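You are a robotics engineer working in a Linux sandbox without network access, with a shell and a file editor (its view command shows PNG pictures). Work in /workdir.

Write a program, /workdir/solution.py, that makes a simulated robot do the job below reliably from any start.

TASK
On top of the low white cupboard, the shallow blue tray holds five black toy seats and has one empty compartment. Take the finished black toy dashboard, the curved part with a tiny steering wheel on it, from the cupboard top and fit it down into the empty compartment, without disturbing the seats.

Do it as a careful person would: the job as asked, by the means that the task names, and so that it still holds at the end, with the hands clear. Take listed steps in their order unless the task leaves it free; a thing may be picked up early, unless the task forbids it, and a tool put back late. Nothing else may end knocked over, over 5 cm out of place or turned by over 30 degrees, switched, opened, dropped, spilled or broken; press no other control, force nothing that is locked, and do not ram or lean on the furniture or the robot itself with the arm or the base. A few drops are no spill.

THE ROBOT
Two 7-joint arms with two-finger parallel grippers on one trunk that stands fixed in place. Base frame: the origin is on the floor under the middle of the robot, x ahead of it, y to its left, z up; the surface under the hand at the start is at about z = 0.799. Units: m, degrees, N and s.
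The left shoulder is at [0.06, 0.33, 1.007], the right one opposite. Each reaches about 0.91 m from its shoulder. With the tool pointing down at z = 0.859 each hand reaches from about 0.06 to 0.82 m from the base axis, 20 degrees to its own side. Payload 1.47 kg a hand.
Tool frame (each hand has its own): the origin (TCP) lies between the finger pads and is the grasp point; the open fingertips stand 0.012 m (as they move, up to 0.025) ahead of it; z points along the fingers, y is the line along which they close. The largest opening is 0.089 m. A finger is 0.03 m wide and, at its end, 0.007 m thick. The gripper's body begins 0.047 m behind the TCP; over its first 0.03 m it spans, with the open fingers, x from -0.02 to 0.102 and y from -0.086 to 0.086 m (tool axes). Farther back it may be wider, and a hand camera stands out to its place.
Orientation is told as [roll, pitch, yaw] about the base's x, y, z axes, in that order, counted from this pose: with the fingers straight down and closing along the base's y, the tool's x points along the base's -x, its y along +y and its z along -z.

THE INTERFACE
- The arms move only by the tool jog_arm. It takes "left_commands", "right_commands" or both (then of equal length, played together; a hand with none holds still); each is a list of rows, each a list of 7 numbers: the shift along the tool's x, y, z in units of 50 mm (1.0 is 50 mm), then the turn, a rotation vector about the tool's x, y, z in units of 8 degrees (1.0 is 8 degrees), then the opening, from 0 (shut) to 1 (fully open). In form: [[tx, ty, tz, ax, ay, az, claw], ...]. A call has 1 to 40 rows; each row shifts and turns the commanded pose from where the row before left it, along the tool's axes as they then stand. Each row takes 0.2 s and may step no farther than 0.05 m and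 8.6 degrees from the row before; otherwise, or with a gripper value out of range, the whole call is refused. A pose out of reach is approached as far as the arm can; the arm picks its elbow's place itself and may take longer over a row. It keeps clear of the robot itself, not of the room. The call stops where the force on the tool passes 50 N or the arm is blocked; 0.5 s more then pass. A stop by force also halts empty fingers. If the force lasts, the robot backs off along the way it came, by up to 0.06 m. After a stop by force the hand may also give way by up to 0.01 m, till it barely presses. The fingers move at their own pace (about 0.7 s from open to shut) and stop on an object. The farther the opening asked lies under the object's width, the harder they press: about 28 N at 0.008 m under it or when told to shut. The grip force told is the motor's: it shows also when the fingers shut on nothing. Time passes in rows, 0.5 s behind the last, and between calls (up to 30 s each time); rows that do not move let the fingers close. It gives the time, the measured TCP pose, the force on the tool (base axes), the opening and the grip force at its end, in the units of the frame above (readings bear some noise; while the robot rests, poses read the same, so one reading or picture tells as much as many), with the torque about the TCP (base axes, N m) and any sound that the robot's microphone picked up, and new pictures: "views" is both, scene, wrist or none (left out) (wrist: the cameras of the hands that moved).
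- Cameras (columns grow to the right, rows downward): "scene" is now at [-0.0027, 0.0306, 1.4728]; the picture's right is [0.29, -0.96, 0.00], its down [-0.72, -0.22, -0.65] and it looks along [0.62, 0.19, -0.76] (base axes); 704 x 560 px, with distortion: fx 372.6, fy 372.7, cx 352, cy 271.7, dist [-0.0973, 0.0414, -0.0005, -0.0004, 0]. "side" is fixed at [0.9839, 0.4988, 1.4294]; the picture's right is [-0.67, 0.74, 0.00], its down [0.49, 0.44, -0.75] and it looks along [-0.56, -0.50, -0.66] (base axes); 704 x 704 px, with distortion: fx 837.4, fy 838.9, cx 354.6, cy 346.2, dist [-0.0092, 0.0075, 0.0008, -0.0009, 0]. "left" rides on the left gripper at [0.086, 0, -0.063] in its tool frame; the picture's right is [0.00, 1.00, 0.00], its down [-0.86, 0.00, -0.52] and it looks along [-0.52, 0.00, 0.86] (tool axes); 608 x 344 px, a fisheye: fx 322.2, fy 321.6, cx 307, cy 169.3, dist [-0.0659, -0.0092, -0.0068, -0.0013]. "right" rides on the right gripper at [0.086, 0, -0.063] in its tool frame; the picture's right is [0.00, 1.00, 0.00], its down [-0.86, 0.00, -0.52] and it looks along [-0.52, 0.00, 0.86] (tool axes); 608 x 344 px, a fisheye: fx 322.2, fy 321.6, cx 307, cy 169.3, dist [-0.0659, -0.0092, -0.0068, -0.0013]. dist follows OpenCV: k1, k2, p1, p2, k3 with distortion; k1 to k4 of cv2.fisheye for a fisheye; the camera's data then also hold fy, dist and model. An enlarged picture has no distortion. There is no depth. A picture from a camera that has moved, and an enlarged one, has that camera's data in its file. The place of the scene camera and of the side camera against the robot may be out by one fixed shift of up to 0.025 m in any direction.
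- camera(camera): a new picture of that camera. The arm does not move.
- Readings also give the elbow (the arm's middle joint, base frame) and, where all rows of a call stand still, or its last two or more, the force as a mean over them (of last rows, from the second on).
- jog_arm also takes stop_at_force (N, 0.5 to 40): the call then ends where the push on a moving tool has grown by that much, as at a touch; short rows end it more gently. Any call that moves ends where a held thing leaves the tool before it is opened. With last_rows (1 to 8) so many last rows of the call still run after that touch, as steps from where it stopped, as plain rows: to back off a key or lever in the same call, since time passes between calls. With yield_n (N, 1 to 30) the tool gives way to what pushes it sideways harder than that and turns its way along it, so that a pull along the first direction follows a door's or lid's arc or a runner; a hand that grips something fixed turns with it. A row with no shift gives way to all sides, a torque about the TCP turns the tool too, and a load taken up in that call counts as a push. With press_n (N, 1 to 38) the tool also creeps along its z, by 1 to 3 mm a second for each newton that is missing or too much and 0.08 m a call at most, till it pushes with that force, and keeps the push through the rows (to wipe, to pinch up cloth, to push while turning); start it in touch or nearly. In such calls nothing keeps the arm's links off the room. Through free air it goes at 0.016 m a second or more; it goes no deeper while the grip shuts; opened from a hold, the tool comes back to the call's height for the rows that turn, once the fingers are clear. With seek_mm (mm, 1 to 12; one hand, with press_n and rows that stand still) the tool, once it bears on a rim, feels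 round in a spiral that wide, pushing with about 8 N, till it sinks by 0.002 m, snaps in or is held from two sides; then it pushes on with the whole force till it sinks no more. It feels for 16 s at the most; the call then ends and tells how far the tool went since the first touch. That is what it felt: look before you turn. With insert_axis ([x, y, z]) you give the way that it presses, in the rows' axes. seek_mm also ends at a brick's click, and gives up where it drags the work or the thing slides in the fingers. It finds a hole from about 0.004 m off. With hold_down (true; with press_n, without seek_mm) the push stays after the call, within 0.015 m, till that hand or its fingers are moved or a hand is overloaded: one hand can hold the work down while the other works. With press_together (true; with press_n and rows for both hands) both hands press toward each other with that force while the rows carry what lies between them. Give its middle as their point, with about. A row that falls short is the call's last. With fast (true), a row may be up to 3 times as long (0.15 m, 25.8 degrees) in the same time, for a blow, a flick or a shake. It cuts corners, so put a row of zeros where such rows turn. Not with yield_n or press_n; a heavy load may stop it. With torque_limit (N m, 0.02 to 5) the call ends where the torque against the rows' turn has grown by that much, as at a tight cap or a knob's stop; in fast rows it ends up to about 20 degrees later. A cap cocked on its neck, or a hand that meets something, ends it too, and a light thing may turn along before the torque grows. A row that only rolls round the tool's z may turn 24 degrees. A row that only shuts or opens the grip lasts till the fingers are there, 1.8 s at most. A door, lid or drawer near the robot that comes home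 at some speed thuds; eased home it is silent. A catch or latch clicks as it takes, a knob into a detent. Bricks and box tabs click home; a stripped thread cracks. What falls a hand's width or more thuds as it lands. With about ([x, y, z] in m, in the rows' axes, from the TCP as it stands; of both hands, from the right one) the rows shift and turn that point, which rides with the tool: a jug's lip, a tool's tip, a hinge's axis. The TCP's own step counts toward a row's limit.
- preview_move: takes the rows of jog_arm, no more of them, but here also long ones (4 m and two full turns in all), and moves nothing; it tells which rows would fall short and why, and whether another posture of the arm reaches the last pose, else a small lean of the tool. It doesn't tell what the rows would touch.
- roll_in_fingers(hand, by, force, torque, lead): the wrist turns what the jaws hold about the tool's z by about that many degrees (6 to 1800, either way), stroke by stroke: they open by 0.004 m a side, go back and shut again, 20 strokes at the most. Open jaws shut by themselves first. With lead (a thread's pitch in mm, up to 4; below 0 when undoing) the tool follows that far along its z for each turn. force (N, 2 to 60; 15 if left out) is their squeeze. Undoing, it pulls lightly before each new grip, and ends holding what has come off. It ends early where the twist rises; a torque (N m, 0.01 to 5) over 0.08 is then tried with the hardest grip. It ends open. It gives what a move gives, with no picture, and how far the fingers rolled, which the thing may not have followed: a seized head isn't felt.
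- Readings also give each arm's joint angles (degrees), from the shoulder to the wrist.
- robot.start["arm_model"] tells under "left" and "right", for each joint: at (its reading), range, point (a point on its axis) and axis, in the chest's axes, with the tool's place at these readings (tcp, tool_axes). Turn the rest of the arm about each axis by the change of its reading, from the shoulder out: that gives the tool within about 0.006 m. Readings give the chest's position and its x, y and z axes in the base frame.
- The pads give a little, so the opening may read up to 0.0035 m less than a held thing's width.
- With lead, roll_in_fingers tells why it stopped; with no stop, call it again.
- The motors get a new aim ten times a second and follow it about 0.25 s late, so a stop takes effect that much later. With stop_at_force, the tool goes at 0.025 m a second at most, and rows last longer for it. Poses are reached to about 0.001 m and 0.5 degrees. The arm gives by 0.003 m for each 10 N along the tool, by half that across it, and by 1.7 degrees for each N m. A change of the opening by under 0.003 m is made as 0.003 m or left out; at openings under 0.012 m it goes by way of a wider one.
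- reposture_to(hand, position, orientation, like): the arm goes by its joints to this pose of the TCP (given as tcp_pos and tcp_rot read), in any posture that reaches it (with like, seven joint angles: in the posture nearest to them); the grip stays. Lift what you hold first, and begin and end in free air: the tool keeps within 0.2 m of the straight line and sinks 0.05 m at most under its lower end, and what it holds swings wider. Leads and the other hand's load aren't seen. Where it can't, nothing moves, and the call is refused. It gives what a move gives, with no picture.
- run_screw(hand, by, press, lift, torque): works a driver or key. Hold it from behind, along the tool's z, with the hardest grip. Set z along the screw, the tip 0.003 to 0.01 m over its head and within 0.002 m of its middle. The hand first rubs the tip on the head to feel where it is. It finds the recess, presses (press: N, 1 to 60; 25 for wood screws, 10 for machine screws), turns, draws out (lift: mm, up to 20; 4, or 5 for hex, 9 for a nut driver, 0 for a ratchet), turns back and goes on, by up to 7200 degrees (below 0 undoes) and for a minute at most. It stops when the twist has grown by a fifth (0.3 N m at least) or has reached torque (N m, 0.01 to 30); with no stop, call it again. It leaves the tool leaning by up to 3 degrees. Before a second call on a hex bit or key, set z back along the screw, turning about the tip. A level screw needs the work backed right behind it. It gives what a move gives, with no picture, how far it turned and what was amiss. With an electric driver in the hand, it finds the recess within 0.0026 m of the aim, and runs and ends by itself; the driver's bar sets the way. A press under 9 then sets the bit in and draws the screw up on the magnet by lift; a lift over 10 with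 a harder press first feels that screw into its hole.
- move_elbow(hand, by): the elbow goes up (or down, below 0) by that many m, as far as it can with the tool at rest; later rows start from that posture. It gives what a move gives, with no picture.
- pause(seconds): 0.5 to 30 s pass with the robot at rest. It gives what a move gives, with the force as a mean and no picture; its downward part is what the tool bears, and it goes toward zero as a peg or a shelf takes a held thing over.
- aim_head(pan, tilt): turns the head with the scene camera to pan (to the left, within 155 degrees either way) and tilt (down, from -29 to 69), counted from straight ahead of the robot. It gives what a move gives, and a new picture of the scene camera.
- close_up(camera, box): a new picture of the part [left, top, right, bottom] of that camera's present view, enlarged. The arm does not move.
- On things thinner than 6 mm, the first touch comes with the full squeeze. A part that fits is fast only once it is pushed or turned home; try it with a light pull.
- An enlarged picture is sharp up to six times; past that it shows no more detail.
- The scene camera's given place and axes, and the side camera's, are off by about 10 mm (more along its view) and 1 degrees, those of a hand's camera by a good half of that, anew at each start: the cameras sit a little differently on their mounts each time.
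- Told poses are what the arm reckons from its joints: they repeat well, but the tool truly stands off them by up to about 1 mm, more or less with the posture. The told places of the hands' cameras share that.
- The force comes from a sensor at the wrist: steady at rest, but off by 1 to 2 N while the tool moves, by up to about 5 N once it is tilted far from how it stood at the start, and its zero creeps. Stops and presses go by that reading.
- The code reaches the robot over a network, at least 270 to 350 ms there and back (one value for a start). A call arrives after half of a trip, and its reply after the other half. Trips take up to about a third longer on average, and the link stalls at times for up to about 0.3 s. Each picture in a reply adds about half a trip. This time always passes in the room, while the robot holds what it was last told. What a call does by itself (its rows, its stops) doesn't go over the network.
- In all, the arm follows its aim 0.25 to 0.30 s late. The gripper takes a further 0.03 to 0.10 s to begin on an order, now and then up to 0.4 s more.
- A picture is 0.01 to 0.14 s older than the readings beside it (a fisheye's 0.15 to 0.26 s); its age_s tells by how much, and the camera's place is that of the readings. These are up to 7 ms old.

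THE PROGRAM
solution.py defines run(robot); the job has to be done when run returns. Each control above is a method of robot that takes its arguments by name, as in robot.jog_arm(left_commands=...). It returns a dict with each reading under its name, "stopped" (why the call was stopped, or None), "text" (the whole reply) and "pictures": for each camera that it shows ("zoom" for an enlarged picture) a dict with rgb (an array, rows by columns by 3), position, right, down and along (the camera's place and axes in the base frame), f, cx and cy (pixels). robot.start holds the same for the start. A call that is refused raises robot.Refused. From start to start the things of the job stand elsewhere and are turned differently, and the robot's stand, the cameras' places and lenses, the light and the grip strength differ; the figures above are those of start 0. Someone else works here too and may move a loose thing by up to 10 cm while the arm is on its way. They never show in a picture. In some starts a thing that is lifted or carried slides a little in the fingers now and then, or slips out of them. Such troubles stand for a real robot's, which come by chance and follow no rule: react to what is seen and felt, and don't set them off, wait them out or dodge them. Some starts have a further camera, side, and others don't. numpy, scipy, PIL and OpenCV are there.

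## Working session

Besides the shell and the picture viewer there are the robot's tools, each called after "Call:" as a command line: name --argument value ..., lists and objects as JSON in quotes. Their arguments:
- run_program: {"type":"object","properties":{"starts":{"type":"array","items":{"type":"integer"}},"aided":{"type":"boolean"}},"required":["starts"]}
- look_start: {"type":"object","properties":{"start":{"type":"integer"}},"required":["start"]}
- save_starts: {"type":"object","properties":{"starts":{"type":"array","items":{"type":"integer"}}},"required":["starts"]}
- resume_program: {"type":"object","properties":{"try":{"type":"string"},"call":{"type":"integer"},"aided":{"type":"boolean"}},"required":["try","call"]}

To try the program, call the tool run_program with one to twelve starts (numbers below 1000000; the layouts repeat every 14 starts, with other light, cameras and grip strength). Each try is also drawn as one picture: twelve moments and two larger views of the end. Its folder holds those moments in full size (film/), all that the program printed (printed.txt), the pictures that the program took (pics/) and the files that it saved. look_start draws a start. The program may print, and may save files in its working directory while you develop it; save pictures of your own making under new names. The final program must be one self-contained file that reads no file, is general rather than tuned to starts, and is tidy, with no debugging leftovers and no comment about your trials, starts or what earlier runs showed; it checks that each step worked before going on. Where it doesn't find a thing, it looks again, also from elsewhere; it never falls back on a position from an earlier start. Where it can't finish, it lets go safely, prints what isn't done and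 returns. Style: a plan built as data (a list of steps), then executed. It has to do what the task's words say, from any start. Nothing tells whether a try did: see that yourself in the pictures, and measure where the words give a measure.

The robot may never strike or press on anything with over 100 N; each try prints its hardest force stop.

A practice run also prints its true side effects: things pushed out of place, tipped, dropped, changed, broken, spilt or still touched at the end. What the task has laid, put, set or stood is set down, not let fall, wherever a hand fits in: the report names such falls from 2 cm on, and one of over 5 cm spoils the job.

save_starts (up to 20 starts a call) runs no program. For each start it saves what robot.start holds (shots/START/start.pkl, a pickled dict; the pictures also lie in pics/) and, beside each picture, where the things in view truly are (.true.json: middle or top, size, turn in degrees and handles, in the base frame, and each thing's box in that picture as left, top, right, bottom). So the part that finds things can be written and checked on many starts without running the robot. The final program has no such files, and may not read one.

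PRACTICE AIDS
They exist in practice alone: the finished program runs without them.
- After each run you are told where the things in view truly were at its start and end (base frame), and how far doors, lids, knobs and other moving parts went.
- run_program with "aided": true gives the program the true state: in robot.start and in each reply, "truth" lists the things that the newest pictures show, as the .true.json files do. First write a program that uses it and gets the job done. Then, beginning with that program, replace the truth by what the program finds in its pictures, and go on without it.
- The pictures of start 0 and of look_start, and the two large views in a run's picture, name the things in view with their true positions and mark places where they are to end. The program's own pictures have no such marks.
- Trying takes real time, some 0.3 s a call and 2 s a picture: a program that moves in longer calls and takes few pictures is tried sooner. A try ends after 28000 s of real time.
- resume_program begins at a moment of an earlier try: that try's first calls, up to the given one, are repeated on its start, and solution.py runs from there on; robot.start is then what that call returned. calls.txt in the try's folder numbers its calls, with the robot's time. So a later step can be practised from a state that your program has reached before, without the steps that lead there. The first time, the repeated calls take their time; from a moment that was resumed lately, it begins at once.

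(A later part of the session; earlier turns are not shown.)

Call:
run_program --starts '[18,20,22,23,25,26,29,30,31,33,35,36]' --aided true

```text
start 18: the program ran to its end; ended at 76 s after 45 calls; force stops 0; side effects: none; picture: runs/011_start18/film.png
truly, at the start (base frame, m): finished toy dashboard middle [0.584, 0.19, 0.804], turned 52.0 degrees; front right cell of the blue packing tray top [0.689, 0.064, 0.802], turned -90.0 degrees; yellow weighing dish middle [0.6, 0.386, 0.81], turned -86.0 degrees; parts bin middle [0.69, -0.2, 0.862], turned -93.0 degrees; toy rear seat middle [0.69, 0.192, 0.809], turned -90.0 degrees; toy rear seat middle [0.69, 0.13, 0.809], turned -90.0 degrees
truly, at the end (base frame, m): finished toy dashboard middle [0.69, 0.064, 0.806], turned 91.0 degrees; front right cell of the blue packing tray top [0.69, 0.064, 0.802], turned -90.0 degrees; toy rear seat middle [0.69, 0.13, 0.809], turned -90.0 degrees; toy rear seat middle [0.69, 0.192, 0.809], turned -90.0 degrees; blue packing tray middle [0.71, 0.126, 0.808], turned -90.0 degrees; toy rear seat middle [0.731, 0.13, 0.809], turned -90.0 degrees; toy rear seat middle [0.731, 0.192, 0.809], turned -90.0 degrees; toy rear seat middle [0.731, 0.068, 0.809], turned -90.0 degrees; yellow weighing dish middle [0.6, 0.386, 0.81], turned -86.0 degrees; tape dispenser middle [0.79, 0.32, 0.836], turned -80.0 degrees; parts bin middle [0.69, -0.2, 0.862], turned -93.0 degrees
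truly, parts that move: left supply cupboard door turns from 0 (shut) to 108 (open) degrees: 0 at the start, 0 to 0 on the way, 0 at the end
The dashboard lies in the compartment.

start 20: the program ran to its end; ended at 109 s after 65 calls; force stops 0; side effects: none; picture: runs/011_start20/film.png
truly, at the start (base frame, m): finished toy dashboard middle [0.606, 0.187, 0.804], turned 129.0 degrees; front right cell of the blue packing tray top [0.757, -0.002, 0.802], turned -90.0 degrees; parts bin middle [0.69, -0.2, 0.862], turned -93.0 degrees; toy rear seat middle [0.758, 0.064, 0.809], turned -90.0 degrees; toy rear seat middle [0.799, 0.002, 0.809], turned -90.0 degrees; blue packing tray middle [0.778, 0.06, 0.808], turned -90.0 degrees
truly, at the end (base frame, m): finished toy dashboard middle [0.757, -0.002, 0.806], turned 91.0 degrees; front right cell of the blue packing tray top [0.757, -0.002, 0.802], turned -90.0 degrees; toy rear seat middle [0.758, 0.064, 0.809], turned -90.0 degrees; toy rear seat middle [0.758, 0.126, 0.809], turned -90.0 degrees; blue packing tray middle [0.778, 0.06, 0.808], turned -90.0 degrees; toy rear seat middle [0.799, 0.064, 0.809], turned -90.0 degrees; toy rear seat middle [0.799, 0.126, 0.809], turned -90.0 degrees; toy rear seat middle [0.799, 0.002, 0.809], turned -90.0 degrees; yellow weighing dish middle [0.668, 0.32, 0.81], turned -86.0 degrees; parts bin middle [0.69, -0.2, 0.862], turned -93.0 degrees; tape dispenser middle [0.79, 0.32, 0.836], turned -80.0 degrees
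truly, parts that move: left supply cupboard door turns from 0 (shut) to 108 (open) degrees: 0 at the start, 0 to 0 on the way, 0 at the end
carry_it: the arm stopped: stopped in row 9 (left hand): the held thing left the tool; the commanded pose is now the measured one
The dashboard lies in the compartment.

start 22: the program ran to its end; ended at 78 s after 45 calls; force stops 0; side effects: none; picture: runs/011_start22/film.png
truly, at the start (base frame, m): finished toy dashboard middle [0.732, 0.072, 0.804], turned -110.0 degrees; front right cell of the blue packing tray top [0.789, 0.013, 0.802], turned -90.0 degrees; yellow weighing dish middle [0.7, 0.335, 0.81], turned -86.0 degrees; toy rear seat middle [0.79, 0.141, 0.809], turned -90.0 degrees; toy rear seat middle [0.79, 0.079, 0.809], turned -90.0 degrees; parts bin middle [0.79, -0.25, 0.862], turned -93.0 degrees; blue packing tray middle [0.81, 0.075, 0.808], turned -90.0 degrees
truly, at the end (base frame, m): finished toy dashboard middle [0.791, 0.013, 0.806], turned -91.0 degrees; front right cell of the blue packing tray top [0.789, 0.013, 0.802], turned -90.0 degrees; toy rear seat middle [0.79, 0.079, 0.809], turned -90.0 degrees; toy rear seat middle [0.79, 0.141, 0.809], turned -90.0 degrees; blue packing tray middle [0.81, 0.075, 0.808], turned -90.0 degrees; toy rear seat middle [0.831, 0.079, 0.809], turned -90.0 degrees; toy rear seat middle [0.831, 0.141, 0.809], turned -90.0 degrees; toy rear seat middle [0.831, 0.017, 0.809], turned -90.0 degrees; yellow weighing dish middle [0.7, 0.335, 0.81], turned -86.0 degrees; tape dispenser middle [0.89, 0.27, 0.836], turned -80.0 degrees; parts bin middle [0.79, -0.25, 0.862], turned -93.0 degrees
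truly, parts that move: left supply cupboard door turns from 0 (shut) to 108 (open) degrees: 0 at the start, 0 to 0 on the way, 0 at the end
The dashboard lies in the compartment.

start 23: the program ran to its end; ended at 80 s after 45 calls; force stops 0; side effects: none; picture: runs/011_start23/film.png
truly, at the start (base frame, m): finished toy dashboard middle [0.619, 0.207, 0.804], turned 82.0 degrees; front right cell of the blue packing tray top [0.781, -0.002, 0.802], turned -90.0 degrees; yellow weighing dish middle [0.692, 0.32, 0.81], turned -86.0 degrees; parts bin middle [0.69, -0.2, 0.862], turned -93.0 degrees; tape dispenser middle [0.79, 0.32, 0.836], turned -80.0 degrees; toy rear seat middle [0.782, 0.126, 0.809], turned -90.0 degrees
truly, at the end (base frame, m): finished toy dashboard middle [0.782, -0.003, 0.806], turned 90.0 degrees; front right cell of the blue packing tray top [0.781, -0.002, 0.802], turned -90.0 degrees; toy rear seat middle [0.782, 0.064, 0.809], turned -90.0 degrees; toy rear seat middle [0.782, 0.126, 0.809], turned -90.0 degrees; blue packing tray middle [0.802, 0.06, 0.808], turned -90.0 degrees; toy rear seat middle [0.823, 0.064, 0.809], turned -90.0 degrees; toy rear seat middle [0.823, 0.126, 0.809], turned -90.0 degrees; toy rear seat middle [0.823, 0.002, 0.809], turned -90.0 degrees; parts bin middle [0.69, -0.2, 0.862], turned -93.0 degrees; yellow weighing dish middle [0.692, 0.32, 0.81], turned -86.0 degrees; tape dispenser middle [0.79, 0.32, 0.836], turned -80.0 degrees
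truly, parts that move: left supply cupboard door turns from 0 (shut) to 108 (open) degrees: 0 at the start, 0 to 0 on the way, 0 at the end
The dashboard lies in the compartment.

start 25: the program ran to its end; ended at 78 s after 45 calls; force stops 0; side effects: none; picture: runs/011_start25/film.png
truly, at the start (base frame, m): finished toy dashboard middle [0.545, 0.099, 0.804], turned -118.0 degrees; front right cell of the blue packing tray top [0.752, -0.052, 0.802], turned -90.0 degrees; parts bin middle [0.69, -0.25, 0.862], turned -93.0 degrees; toy rear seat middle [0.753, 0.014, 0.809], turned -90.0 degrees; toy rear seat middle [0.794, -0.048, 0.809], turned -90.0 degrees; blue packing tray middle [0.773, 0.01, 0.808], turned -90.0 degrees; toy rear seat middle [0.753, 0.076, 0.809], turned -90.0 degrees; toy rear seat middle [0.794, 0.014, 0.809], turned -90.0 degrees
truly, at the end (base frame, m): finished toy dashboard middle [0.754, -0.052, 0.806], turned -89.0 degrees; front right cell of the blue packing tray top [0.752, -0.052, 0.802], turned -90.0 degrees; toy rear seat middle [0.753, 0.014, 0.809], turned -90.0 degrees; toy rear seat middle [0.753, 0.076, 0.809], turned -90.0 degrees; blue packing tray middle [0.773, 0.01, 0.808], turned -90.0 degrees; toy rear seat middle [0.794, 0.014, 0.809], turned -90.0 degrees; toy rear seat middle [0.794, 0.076, 0.809], turned -90.0 degrees; toy rear seat middle [0.794, -0.048, 0.809], turned -90.0 degrees; yellow weighing dish middle [0.663, 0.27, 0.81], turned -86.0 degrees; parts bin middle [0.69, -0.25, 0.862], turned -93.0 degrees; tape dispenser middle [0.79, 0.27, 0.836], turned -80.0 degrees
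truly, parts that move: left supply cupboard door turns from 0 (shut) to 108 (open) degrees: 0 at the start, 0 to 0 on the way, 0 at the end
The dashboard lies in the compartment.

start 26: the program ran to its end; ended at 80 s after 45 calls; force stops 0; side effects: none; picture: runs/011_start26/film.png
truly, at the start (base frame, m): finished toy dashboard middle [0.599, 0.048, 0.804], turned 86.0 degrees; front right cell of the blue packing tray top [0.693, -0.002, 0.802], turned -90.0 degrees; yellow weighing dish middle [0.604, 0.32, 0.81], turned -86.0 degrees; parts bin middle [0.74, -0.2, 0.862], turned -93.0 degrees; toy rear seat middle [0.694, 0.126, 0.809], turned -90.0 degrees; toy rear seat middle [0.735, 0.002, 0.809], turned -90.0 degrees; toy rear seat middle [0.694, 0.064, 0.809], turned -90.0 degrees; blue packing tray middle [0.714, 0.06, 0.808], turned -90.0 degrees; toy rear seat middle [0.735, 0.126, 0.809], turned -90.0 degrees; toy rear seat middle [0.735, 0.064, 0.809], turned -90.0 degrees
truly, at the end (base frame, m): finished toy dashboard middle [0.693, -0.002, 0.806], turned 90.0 degrees; front right cell of the blue packing tray top [0.693, -0.002, 0.802], turned -90.0 degrees; toy rear seat middle [0.694, 0.064, 0.809], turned -90.0 degrees; toy rear seat middle [0.694, 0.126, 0.809], turned -90.0 degrees; blue packing tray middle [0.714, 0.06, 0.808], turned -90.0 degrees; toy rear seat middle [0.735, 0.064, 0.809], turned -90.0 degrees; toy rear seat middle [0.735, 0.126, 0.809], turned -90.0 degrees; toy rear seat middle [0.735, 0.002, 0.809], turned -90.0 degrees; yellow weighing dish middle [0.604, 0.32, 0.81], turned -86.0 degrees; parts bin middle [0.74, -0.2, 0.862], turned -93.0 degrees
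truly, parts that move: left supply cupboard door turns from 0 (shut) to 108 (open) degrees: 0 at the start, 0 to 0 on the way, 0 at the end; right supply cupboard door turns from 0 (shut) to 108 (open) degrees: 0 at the start, 0 to 0 on the way, 0 at the end
The dashboard lies in the compartment.

start 29: the program ran to its end; ended at 80 s after 45 calls; force stops 0; side effects: none; picture: runs/011_start29/film.png
truly, at the start (base frame, m): finished toy dashboard middle [0.59, -0.033, 0.804], turned 4.0 degrees; front right cell of the blue packing tray top [0.739, -0.067, 0.802], turned -90.0 degrees; yellow weighing dish middle [0.65, 0.255, 0.81], turned -86.0 degrees; toy rear seat middle [0.74, 0.061, 0.809], turned -90.0 degrees; toy rear seat middle [0.74, -0.001, 0.809], turned -90.0 degrees; toy rear seat middle [0.781, 0.061, 0.809], turned -90.0 degrees; blue packing tray middle [0.76, -0.005, 0.808], turned -90.0 degrees; parts bin middle [0.74, -0.2, 0.862], turned -93.0 degrees; toy rear seat middle [0.781, -0.001, 0.809], turned -90.0 degrees
truly, at the end (base frame, m): finished toy dashboard middle [0.738, -0.064, 0.806], turned 71.0 degrees; front right cell of the blue packing tray top [0.739, -0.067, 0.802], turned -90.0 degrees; toy rear seat middle [0.74, -0.001, 0.809], turned -90.0 degrees; toy rear seat middle [0.74, 0.061, 0.809], turned -90.0 degrees; blue packing tray middle [0.76, -0.005, 0.808], turned -90.0 degrees; toy rear seat middle [0.781, -0.001, 0.809], turned -90.0 degrees; toy rear seat middle [0.781, 0.061, 0.809], turned -90.0 degrees; toy rear seat middle [0.781, -0.063, 0.809], turned -90.0 degrees; parts bin middle [0.74, -0.2, 0.862], turned -93.0 degrees; yellow weighing dish middle [0.65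, 0.255, 0.81], turned -86.0 degrees
truly, parts that move: right supply cupboard door turns from 0 (shut) to 108 (open) degrees: 0 at the start, 0 to 0 on the way, 0 at the end
The dashboard lies in the compartment.

start 30: the program ran to its end; ended at 81 s after 45 calls; force stops 0; side effects: none; picture: runs/011_start30/film.png
truly, at the start (base frame, m): finished toy dashboard middle [0.533, 0.043, 0.804], turned -55.0 degrees; front right cell of the blue packing tray top [0.689, -0.037, 0.802], turned -90.0 degrees; yellow weighing dish middle [0.6, 0.285, 0.81], turned -86.0 degrees; toy rear seat middle [0.69, 0.091, 0.809], turned -90.0 degrees; parts bin middle [0.69, -0.2, 0.862], turned -93.0 degrees; toy rear seat middle [0.69, 0.029, 0.809], turned -90.0 degrees; toy rear seat middle [0.731, 0.091, 0.809], turned -90.0 degrees; blue packing tray middle [0.71, 0.025, 0.808], turned -90.0 degrees; toy rear seat middle [0.731, 0.029, 0.809], turned -90.0 degrees; toy rear seat middle [0.731, -0.033, 0.809], turned -90.0 degrees; tape dispenser middle [0.79, 0.32, 0.836], turned -80.0 degrees
truly, at the end (base frame, m): finished toy dashboard middle [0.689, -0.04, 0.806], turned -104.0 degrees; front right cell of the blue packing tray top [0.689, -0.037, 0.802], turned -90.0 degrees; toy rear seat middle [0.69, 0.029, 0.809], turned -90.0 degrees; toy rear seat middle [0.69, 0.091, 0.809], turned -90.0 degrees; blue packing tray middle [0.71, 0.025, 0.808], turned -90.0 degrees; toy rear seat middle [0.731, 0.029, 0.809], turned -90.0 degrees; toy rear seat middle [0.731, 0.091, 0.809], turned -90.0 degrees; toy rear seat middle [0.731, -0.033, 0.809], turned -90.0 degrees; yellow weighing dish middle [0.6, 0.285, 0.81],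 turned -86.0 degrees; parts bin middle [0.69, -0.2, 0.862], turned -93.0 degrees
truly, parts that move: right supply cupboard door turns from 0 (shut) to 108 (open) degrees: 0 at the start, 0 to 0 on the way, 0 at the end; left supply cupboard door turns from 0 (shut) to 108 (open) degrees: 0 at the start, 0 to 0 on the way, 0 at the end
The dashboard lies in the compartment.

start 31: the program ran to its end; ended at 79 s after 45 calls; force stops 0; side effects: none; picture: runs/011_start31/film.png
truly, at the start (base frame, m): finished toy dashboard middle [0.574, 0.229, 0.804], turned 111.0 degrees; front right cell of the blue packing tray top [0.739, -0.01, 0.802], turned -90.0 degrees; yellow weighing dish middle [0.65, 0.312, 0.81], turned -86.0 degrees; toy rear seat middle [0.74, 0.118, 0.809], turned -90.0 degrees; parts bin middle [0.74, -0.25, 0.862], turned -93.0 degrees; toy rear seat middle [0.74, 0.056, 0.809], turned -90.0 degrees; toy rear seat middle [0.781, -0.006, 0.809], turned -90.0 degrees; toy rear seat middle [0.781, 0.118, 0.809], turned -90.0 degrees; blue packing tray middle [0.76, 0.052, 0.808], turned -90.0 degrees; lot card middle [0.56, 0.61, 0.761], turned -94.0 degrees; tape dispenser middle [0.84, 0.27, 0.836], turned -80.0 degrees; toy rear seat middle [0.781, 0.056, 0.809], turned -90.0 degrees
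truly, at the end (base frame, m): finished toy dashboard middle [0.739, -0.01, 0.806], turned 90.0 degrees; front right cell of the blue packing tray top [0.739, -0.01, 0.802], turned -90.0 degrees; toy rear seat middle [0.74, 0.056, 0.809], turned -90.0 degrees; toy rear seat middle [0.74, 0.118, 0.809], turned -90.0 degrees; blue packing tray middle [0.76, 0.052, 0.808], turned -90.0 degrees; toy rear seat middle [0.781, 0.056, 0.809], turned -90.0 degrees; toy rear seat middle [0.781, 0.118, 0.809], turned -90.0 degrees; toy rear seat middle [0.781, -0.006, 0.809], turned -90.0 degrees; yellow weighing dish middle [0.65, 0.312, 0.81], turned -86.0 degrees; tape dispenser middle [0.84, 0.27, 0.836], turned -80.0 degrees; parts bin middle [0.74, -0.25, 0.862], turned -93.0 degrees
truly, parts that move: left supply cupboard door turns from 0 (shut) to 108 (open) degrees: 0 at the start, 0 to 0 on the way, 0 at the end
The dashboard lies in the compartment.

start 33: the program ran to its end; ended at 76 s after 45 calls; force stops 0; side effects: none; picture: runs/011_start33/film.png
truly, at the start (base frame, m): finished toy dashboard middle [0.54, 0.052, 0.804], turned -167.0 degrees; front right cell of the blue packing tray top [0.689, -0.042, 0.802], turned -90.0 degrees; yellow weighing dish middle [0.6, 0.28, 0.81], turned -86.0 degrees; toy rear seat middle [0.69, 0.086, 0.809], turned -90.0 degrees; toy rear seat middle [0.731, 0.086, 0.809], turned -90.0 degrees; toy rear seat middle [0.69, 0.024, 0.809], turned -90.0 degrees; tape dispenser middle [0.79, 0.32, 0.836], turned -80.0 degrees; blue packing tray middle [0.71, 0.02, 0.808], turned -90.0 degrees; toy rear seat middle [0.731, 0.024, 0.809], turned -90.0 degrees; parts bin middle [0.69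, -0.2, 0.862], turned -93.0 degrees
truly, at the end (base frame, m): finished toy dashboard middle [0.689, -0.043, 0.806], turned -105.0 degrees; front right cell of the blue packing tray top [0.689, -0.042, 0.802], turned -90.0 degrees; toy rear seat middle [0.69, 0.024, 0.809], turned -90.0 degrees; toy rear seat middle [0.69, 0.086, 0.809], turned -90.0 degrees; blue packing tray middle [0.71, 0.02, 0.808], turned -90.0 degrees; toy rear seat middle [0.731, 0.024, 0.809], turned -90.0 degrees; toy rear seat middle [0.731, 0.086, 0.809], turned -90.0 degrees; toy rear seat middle [0.731, -0.038, 0.809], turned -90.0 degrees; yellow weighing dish middle [0.6, 0.28, 0.81], turned -86.0 degrees; parts bin middle [0.69, -0.2, 0.862], turned -93.0 degrees
truly, parts that move: left supply cupboard door turns from 0 (shut) to 108 (open) degrees: 0 at the start, 0 to 0 on the way, 0 at the end; right supply cupboard door turns from 0 (shut) to 108 (open) degrees: 0 at the start, 0 to 0 on the way, 0 at the end
The dashboard lies in the compartment.

start 35: the program ran to its end; ended at 81 s after 45 calls; force stops 0; side effects: none; picture: runs/011_start35/film.png
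truly, at the start (base frame, m): finished toy dashboard middle [0.68, 0.228, 0.804], turned 50.0 degrees; front right cell of the blue packing tray top [0.731, -0.002, 0.802], turned -90.0 degrees; yellow weighing dish middle [0.642, 0.32, 0.81], turned -86.0 degrees; parts bin middle [0.69, -0.2, 0.862], turned -93.0 degrees; toy rear seat middle [0.732, 0.064, 0.809], turned -90.0 degrees; toy rear seat middle [0.773, 0.002, 0.809], turned -90.0 degrees; blue packing tray middle [0.752, 0.06, 0.808], turned -90.0 degrees; tape dispenser middle [0.79, 0.32, 0.836], turned -80.0 degrees; toy rear seat middle [0.732, 0.126, 0.809], turned -90.0 degrees; toy rear seat middle [0.773, 0.064, 0.809], turned -90.0 degrees; lot card middle [0.51, 0.66, 0.761], turned -94.0 degrees; toy rear seat middle [0.773, 0.126, 0.809], turned -90.0 degrees
truly, at the end (base frame, m): finished toy dashboard middle [0.731, -0.001, 0.806], turned 88.0 degrees; front right cell of the blue packing tray top [0.731, -0.002, 0.802], turned -90.0 degrees; toy rear seat middle [0.732, 0.064, 0.809], turned -90.0 degrees; toy rear seat middle [0.732, 0.126, 0.809], turned -90.0 degrees; blue packing tray middle [0.752, 0.06, 0.808], turned -90.0 degrees; toy rear seat middle [0.773, 0.064, 0.809], turned -90.0 degrees; toy rear seat middle [0.773, 0.126, 0.809], turned -90.0 degrees; toy rear seat middle [0.773, 0.002, 0.809], turned -90.0 degrees; yellow weighing dish middle [0.642, 0.32, 0.81], turned -86.0 degrees; parts bin middle [0.69, -0.2, 0.862], turned -93.0 degrees; tape dispenser middle [0.79, 0.32, 0.836], turned -80.0 degrees
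truly, parts that move: left supply cupboard door turns from 0 (shut) to 108 (open) degrees: 0 at the start, 0 to 0 on the way, 0 at the end
The dashboard lies in the compartment.

start 36: the program ran to its end; ended at 70 s after 34 calls; force stops 0; side effects: none; picture: runs/011_start36/film.png
truly, at the start (base frame, m): finished toy dashboard middle [0.732, 0.072, 0.804], turned -110.0 degrees; front right cell of the blue packing tray top [0.789, 0.013, 0.802], turned -90.0 degrees; parts bin middle [0.79, -0.25, 0.862], turned -93.0 degrees
truly, at the end (base frame, m): finished toy dashboard middle [0.732, 0.072, 0.804], turned -110.0 degrees; front right cell of the blue packing tray top [0.789, 0.013, 0.802], turned -90.0 degrees; toy rear seat middle [0.79, 0.141, 0.809], turned -90.0 degrees; toy rear seat middle [0.79, 0.079, 0.809], turned -90.0 degrees; blue packing tray middle [0.81, 0.075, 0.808], turned -90.0 degrees; toy rear seat middle [0.831, 0.141, 0.809], turned -90.0 degrees; toy rear seat middle [0.831, 0.079, 0.809], turned -90.0 degrees; toy rear seat middle [0.831, 0.017, 0.809], turned -90.0 degrees; yellow weighing dish middle [0.7, 0.335, 0.81], turned -86.0 degrees; tape dispenser middle [0.89, 0.27, 0.836], turned -80.0 degrees; parts bin middle [0.79, -0.25, 0.862], turned -93.0 degrees
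locate_the_dashboard: the hand fell short of its goal
survey: the hand fell short of its goal
locate_the_dashboard: the hand fell short of its goal
survey: the hand fell short of its goal
Not done: survey, locate_the_dashboard, reach_for_it, take_it, carry_it, fit_it_in, check_it_is_seated, withdraw
```

```bash
cd /workdir && ls && wc -l src/*.py && cat src/a_geometry.py src/c_hand.py
```

```text
dev
keep
pics
runs
shots
solution.py
src
start0
viz
  147 src/a_geometry.py
  304 src/b_vision.py
  109 src/c_hand.py
   88 src/d_planner.py
  215 src/e_job.py
  863 total
"""Fit the toy dashboard into the empty compartment of the blue tray.

The left hand takes the dashboard by its two ends, carries it low over the cupboard top, lowers it
into the mouth of the compartment and lets it settle. Everything is measured with the cameras, by
fitting the outlines of the tray and of the dashboard to the pictures.

Lengths are in metres and angles in degrees. A pose is a 4 x 4 matrix. A shape is a list of convex
pieces, each given by its corners.
"""
import contextlib
import itertools

import cv2
import numpy as np
from scipy.ndimage import (binary_closing, binary_dilation, binary_fill_holes, binary_opening, distance_transform_edt,
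                           gaussian_filter1d, map_coordinates)
from scipy.spatial import ConvexHull
from scipy.spatial.transform import Rotation

MM = 0.001
NOMINAL_TOP = 0.7995                                  # height of the cupboard top
WORK_MIDDLE, WORK_HALF_SIZE = (0.65, 0.0), (0.5, 0.7)  # the area in front of the robot that is searched


# ---------------------------------------------------------------------------------------- poses

def frame(position=(0, 0, 0), axes=np.eye(3)):
    pose = np.eye(4)
    pose[:3, :3], pose[:3, 3] = axes, position
    return pose


def shift(x=0.0, y=0.0, z=0.0):
    return frame((x, y, z))


def turn(axes, angles):
    return frame(axes=Rotation.from_euler(axes, angles, degrees=True).as_matrix())


def nudge(step):
    """The pose for a shift in mm and a rotation vector in degrees."""
    return frame(np.multiply(step[:3], MM), cv2.Rodrigues(np.radians(step[3:6]))[0])


def inverse(pose):
    return np.linalg.inv(pose)


def moved(pose, points):
    return np.asarray(points) @ pose[:3, :3].T + pose[:3, 3]


def rotation_vector(pose):
    return Rotation.from_matrix(pose[:3, :3]).as_rotvec(degrees=True)


def difference(a, b):
    """The distance and the angle between two poses."""
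    return np.linalg.norm(a[:3, 3] - b[:3, 3]), np.linalg.norm(rotation_vector(inverse(a) @ b))


def between(a, b, step=0.02, swing=5.0):
    """Evenly spaced poses on the straight way from a to b, without a."""
    distance, angle = difference(a, b)
    count = int(max(distance / step, angle / swing)) + 1
    spin = rotation_vector(inverse(a) @ b)
    return [shift(*(b - a)[:3, 3] * t) @ a @ nudge([0, 0, 0, *spin * t]) for t in np.arange(1, count + 1) / count]


def yaw_of(pose):
    return np.degrees(np.arctan2(pose[1, 0], pose[0, 0]))


def tilt_of(pose):
    return np.degrees(np.arccos(min(pose[2, 2], 1.0)))


# --------------------------------------------------------------------------------------- shapes

def box(xs, ys, zs):
    return list(itertools.product(xs, ys, zs))


def dashboard_shape():
    """Lying on its feet and tab: x runs toward the hook, y toward the tab, z up from the surface."""
    half = 25.6
    top = [(half * t, 10.1 - 8.5 * t * t, z) for t in (-1, -.8, -.55, -.28, 0, .28, .55, .8, 1) for z in (6.6, 7.7)]
    face = [(side * x, y, z) for side in (-1, 1) for x, y, z in ((half, -7, 7.6), (15.4, -7, 8.5), (half, -6.8, -1.5))]
    hood = box((-20.5, -3.9), [-7], [7.5]) + box((-15.5, -7.9), [-8.4], (8.4, 10.4)) + [(-12.1, 5, 8)]
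    tab = box((-4.3, 4.3), (8, 19.5), (5.6, 7))
    console = box((-3.6, 3.6), (-8.6, -6.5), (-4.7, 7.1))
    wheel = [(-12.1 + 5.6 * np.cos(a), y, 2.2 + 5.6 * np.sin(a)) for a in np.arange(12) * np.pi / 6 for y in (-13.7, -12.9)]
    column = box((-13.8, -10.4), (-13.3, -7), (0.5, 3.9))
    hook = [(x, y, z) for z in (5.5, 6.9)
            for x, y in ((half, -5.3), (28.2, -5.6), (29.6, -4.8), (30.2, -2.8), (29.7, -1.2), (half, -4.1))]
    feet = [[(side * x, y, z) for x in (half - 1, half)
             for y, z in ((-2.8, -3.8), (-1.8, -3.8), (-7.1, -1.5), (-7.1, 6.6), (1.6, 6.6))] for side in (-1, 1)]
    resting = shift(z=2.8 * MM) @ turn("x", -24)
    return [moved(resting, np.array(piece) * MM) for piece in [top + face, hood, tab, console, wheel, column, hook, *feet]]


def fingertip(opening):
    """How far the fingertips stand ahead of the TCP; they move on an arc."""
    return -0.0299 + np.sqrt(0.055 ** 2 - (opening / 2 - 0.009) ** 2)


def on_both_fingers(pieces, opening):
    return [(np.array(piece) * MM + (0, opening / 2, fingertip(opening))) * (1, side, 1) for piece in pieces for side in (-1, 1)]


def pad_shape(opening):
    return on_both_fingers([box((-14.7, 14.7), (0, 7.7), (-38, -1))], opening)


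def link_shape(opening):
    stem = box((-9, 9), (3, 13), (-48, -8))
    link = [(x, y, z) for x in (-9, 9) for y, z in ((13, -36), (28, -48), (39, -58), (47, -73), (45, -80), (24, -104), (0, -48))]
    return on_both_fingers([stem, link], opening)


def hand_shape(opening):
    """Fingers, gripper body, cable plug and wrist, in the tool frame."""
    body = box((-22, 22), (-51, 51), [-47]) + box((-37, 37), (-51, 51), [-150])
    plug = box((-53, -30), (-18, 18), (-118, -80))
    wrist = [(50 * np.cos(a), 50 * np.sin(a), z) for a in np.arange(8) * np.pi / 4 for z in (-300, -170)]
    return pad_shape(opening) + link_shape(opening) + [np.array(piece) * MM for piece in (body, plug, wrist)]


def skin(shape, spacing=0.008):
    """Points along the edges of a shape."""
    points = []
    for piece in shape:
        edges = {tuple(sorted(edge)) for face in ConvexHull(piece).simplices for edge in itertools.combinations(face, 2)}
        points += [np.linspace(piece[i], piece[j], int(np.linalg.norm(piece[i] - piece[j]) / spacing) + 2) for i, j in edges]
    return np.unique(np.vstack(points).round(4), axis=0)


DASHBOARD = dashboard_shape()
DASHBOARD_CORNERS = np.vstack(DASHBOARD)

# The tray's frame lies under its middle, with x along its length.
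RIM, FLOOR = 0.016, 0.002
TRAY = [np.array(box((-0.094, 0.094), (-0.042, 0.042), (0, RIM - MM)))]
CELL_SIZE = np.array([0.060, 0.039])
CELLS = [shift(x, y, FLOOR) for x in (-0.062, 0, 0.062) for y in (-0.0205, 0.0205)]


# ---------------------------------------------------------------------------------------- robot

class Setback(Exception):
    """A step did not work."""


FULL_OPENING = 0.089
TOOL_AT_ZERO = np.diag([-1.0, 1.0, -1.0, 1.0])


def tool_pose(reading, side):
    return shift(*reading[f"{side}_tcp_pos"]) @ turn("xyz", reading[f"{side}_tcp_rot"]) @ TOOL_AT_ZERO


def chest_pose(reading):
    return frame(reading["chest position"], np.transpose(reading["chest axes"]))


def pose_arguments(pose):
    angles = Rotation.from_matrix((pose @ TOOL_AT_ZERO)[:3, :3]).as_euler("xyz", degrees=True)
    return {"position": pose[:3, 3].tolist(), "orientation": angles.tolist()}


class Hand:
    """The left hand and its camera."""

    POSTURES = ([-55, 40, 65, 110, -40, 50, 0], [0, 0, 0, 110, 0, 55, 0])  # elbow out, elbow up

    def __init__(self, robot):
        self.robot = robot
        self.take(robot.start)
        self.asked_opening, self.mount = FULL_OPENING, np.eye(4)
        self.camera_in_tool = inverse(self.pose) @ told_pose(robot.start["pictures"]["left"])
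        joints = moved(chest_pose(robot.start), robot.start["arm_model"]["left"]["point"])
        self.shoulder, elbow, wrist = joints[[0, 3, 5]]
        self.arm_length = np.linalg.norm(elbow - self.shoulder) + np.linalg.norm(wrist - elbow)
        self.wrist_in_tool = moved(inverse(self.pose), wrist)

    def spare_reach(self, tool):
        """How much farther than to this pose the arm could stretch."""
        shoulder, wrist = moved(inverse(tool), self.shoulder), self.wrist_in_tool
        return self.arm_length - np.hypot(np.hypot(*shoulder[:2]) - np.hypot(*wrist[:2]), shoulder[2] - wrist[2])

    def bearing(self, point):
        """The direction from the shoulder to a point."""
        return np.degrees(np.arctan2(point[1] - self.shoulder[1], point[0] - self.shoulder[0]))

    def rows(self, path, step, swing):
        poses = [self.pose]
        for goal in path:
            poses += between(poses[-1], goal, step, swing)
        steps = [inverse(a) @ b for a, b in zip(poses, poses[1:] + poses[-1:])]
        return [[*(s[:3, 3] / 0.05).tolist(), *(rotation_vector(s) / 8).tolist(), self.asked_opening / FULL_OPENING] for s in steps]

    def can_follow(self, path):
        return "every row is in reach" in self.robot.preview_move(left_commands=self.rows(path, 0.3, 45))["text"]

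    def move(self, *path, step=0.04, swing=8.0, touch=None):
        """Go through some poses in straight lines; with touch, stop at that many newtons."""
        rows = self.rows(path, step, swing)
        guard = {"stop_at_force": touch} if touch else {}
        for first in range(0, len(rows), 40):
            self.take(self.robot.jog_arm(left_commands=rows[first:first + 40], **guard))
        distance, angle = difference(self.pose, path[-1])
        if distance > 0.004 or angle > 2:
            raise Setback("the hand fell short of its goal")

    def rise_to(self, height):
        if self.pose[2, 3] < height - MM:
            self.move(shift(z=height - self.pose[2, 3]) @ self.pose)

    def reposture(self, pose, like=POSTURES[0]):
        self.take(self.robot.reposture_to(hand="left", like=list(like), **pose_arguments(pose)))

    def set_opening(self, opening):
        self.asked_opening = min(opening, FULL_OPENING)
        self.take(self.robot.jog_arm(left_commands=[[0, 0, 0, 0, 0, 0, self.asked_opening / FULL_OPENING]] * 3))

    def take(self, reply):
        self.pose = tool_pose(reply, "left")
        self.opening, self.squeeze = reply["left_gripper_width"], reply["left_gripper_force"]
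        if reply["stopped"]:
            raise Setback(f"the arm stopped: {reply['stopped']}")

    def viewpoint(self, target, distance, tilt=0.0, roll=0.0):
        """The tool pose from which the camera looks at a target, tilted away from the shoulder."""
        camera = shift(*target) @ turn("ZY", [self.bearing(target), 180 - tilt]) @ turn("z", roll - 90) @ shift(z=-distance)
        return camera @ inverse(self.camera_in_tool)

    def look(self):
        return self.view(self.robot.camera(camera="left"), "left")

    def zoom(self, part, margin):
        """An enlarged picture of the dashboard at this pose and of a margin round it."""
        view = View(self.robot.start["pictures"]["left"])
        in_camera = inverse(self.pose @ self.camera_in_tool @ self.mount) @ part
        middle = view.pixels(flatten(moved(in_camera, DASHBOARD_CORNERS.mean(axis=0))))
        size = np.array(view.rgb.shape[1::-1])
        half = np.minimum(max(view.picture["f"] * (0.03 + margin) / in_camera[2, 3], 50), size / 2)
        middle = np.clip(middle, half, size - half)
        corners = np.r_[middle - half, middle + half].round().astype(int).tolist()
        return self.view(self.robot.close_up(camera="left", box=corners), "zoom")

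    def view(self, reply, name):
        """A picture also gives the freshest reading of the hand's pose."""
        self.pose = told_pose(reply["pictures"][name]) @ inverse(self.camera_in_tool)
        return View(reply["pictures"][name], self.mount, self.pose, self.opening)
```

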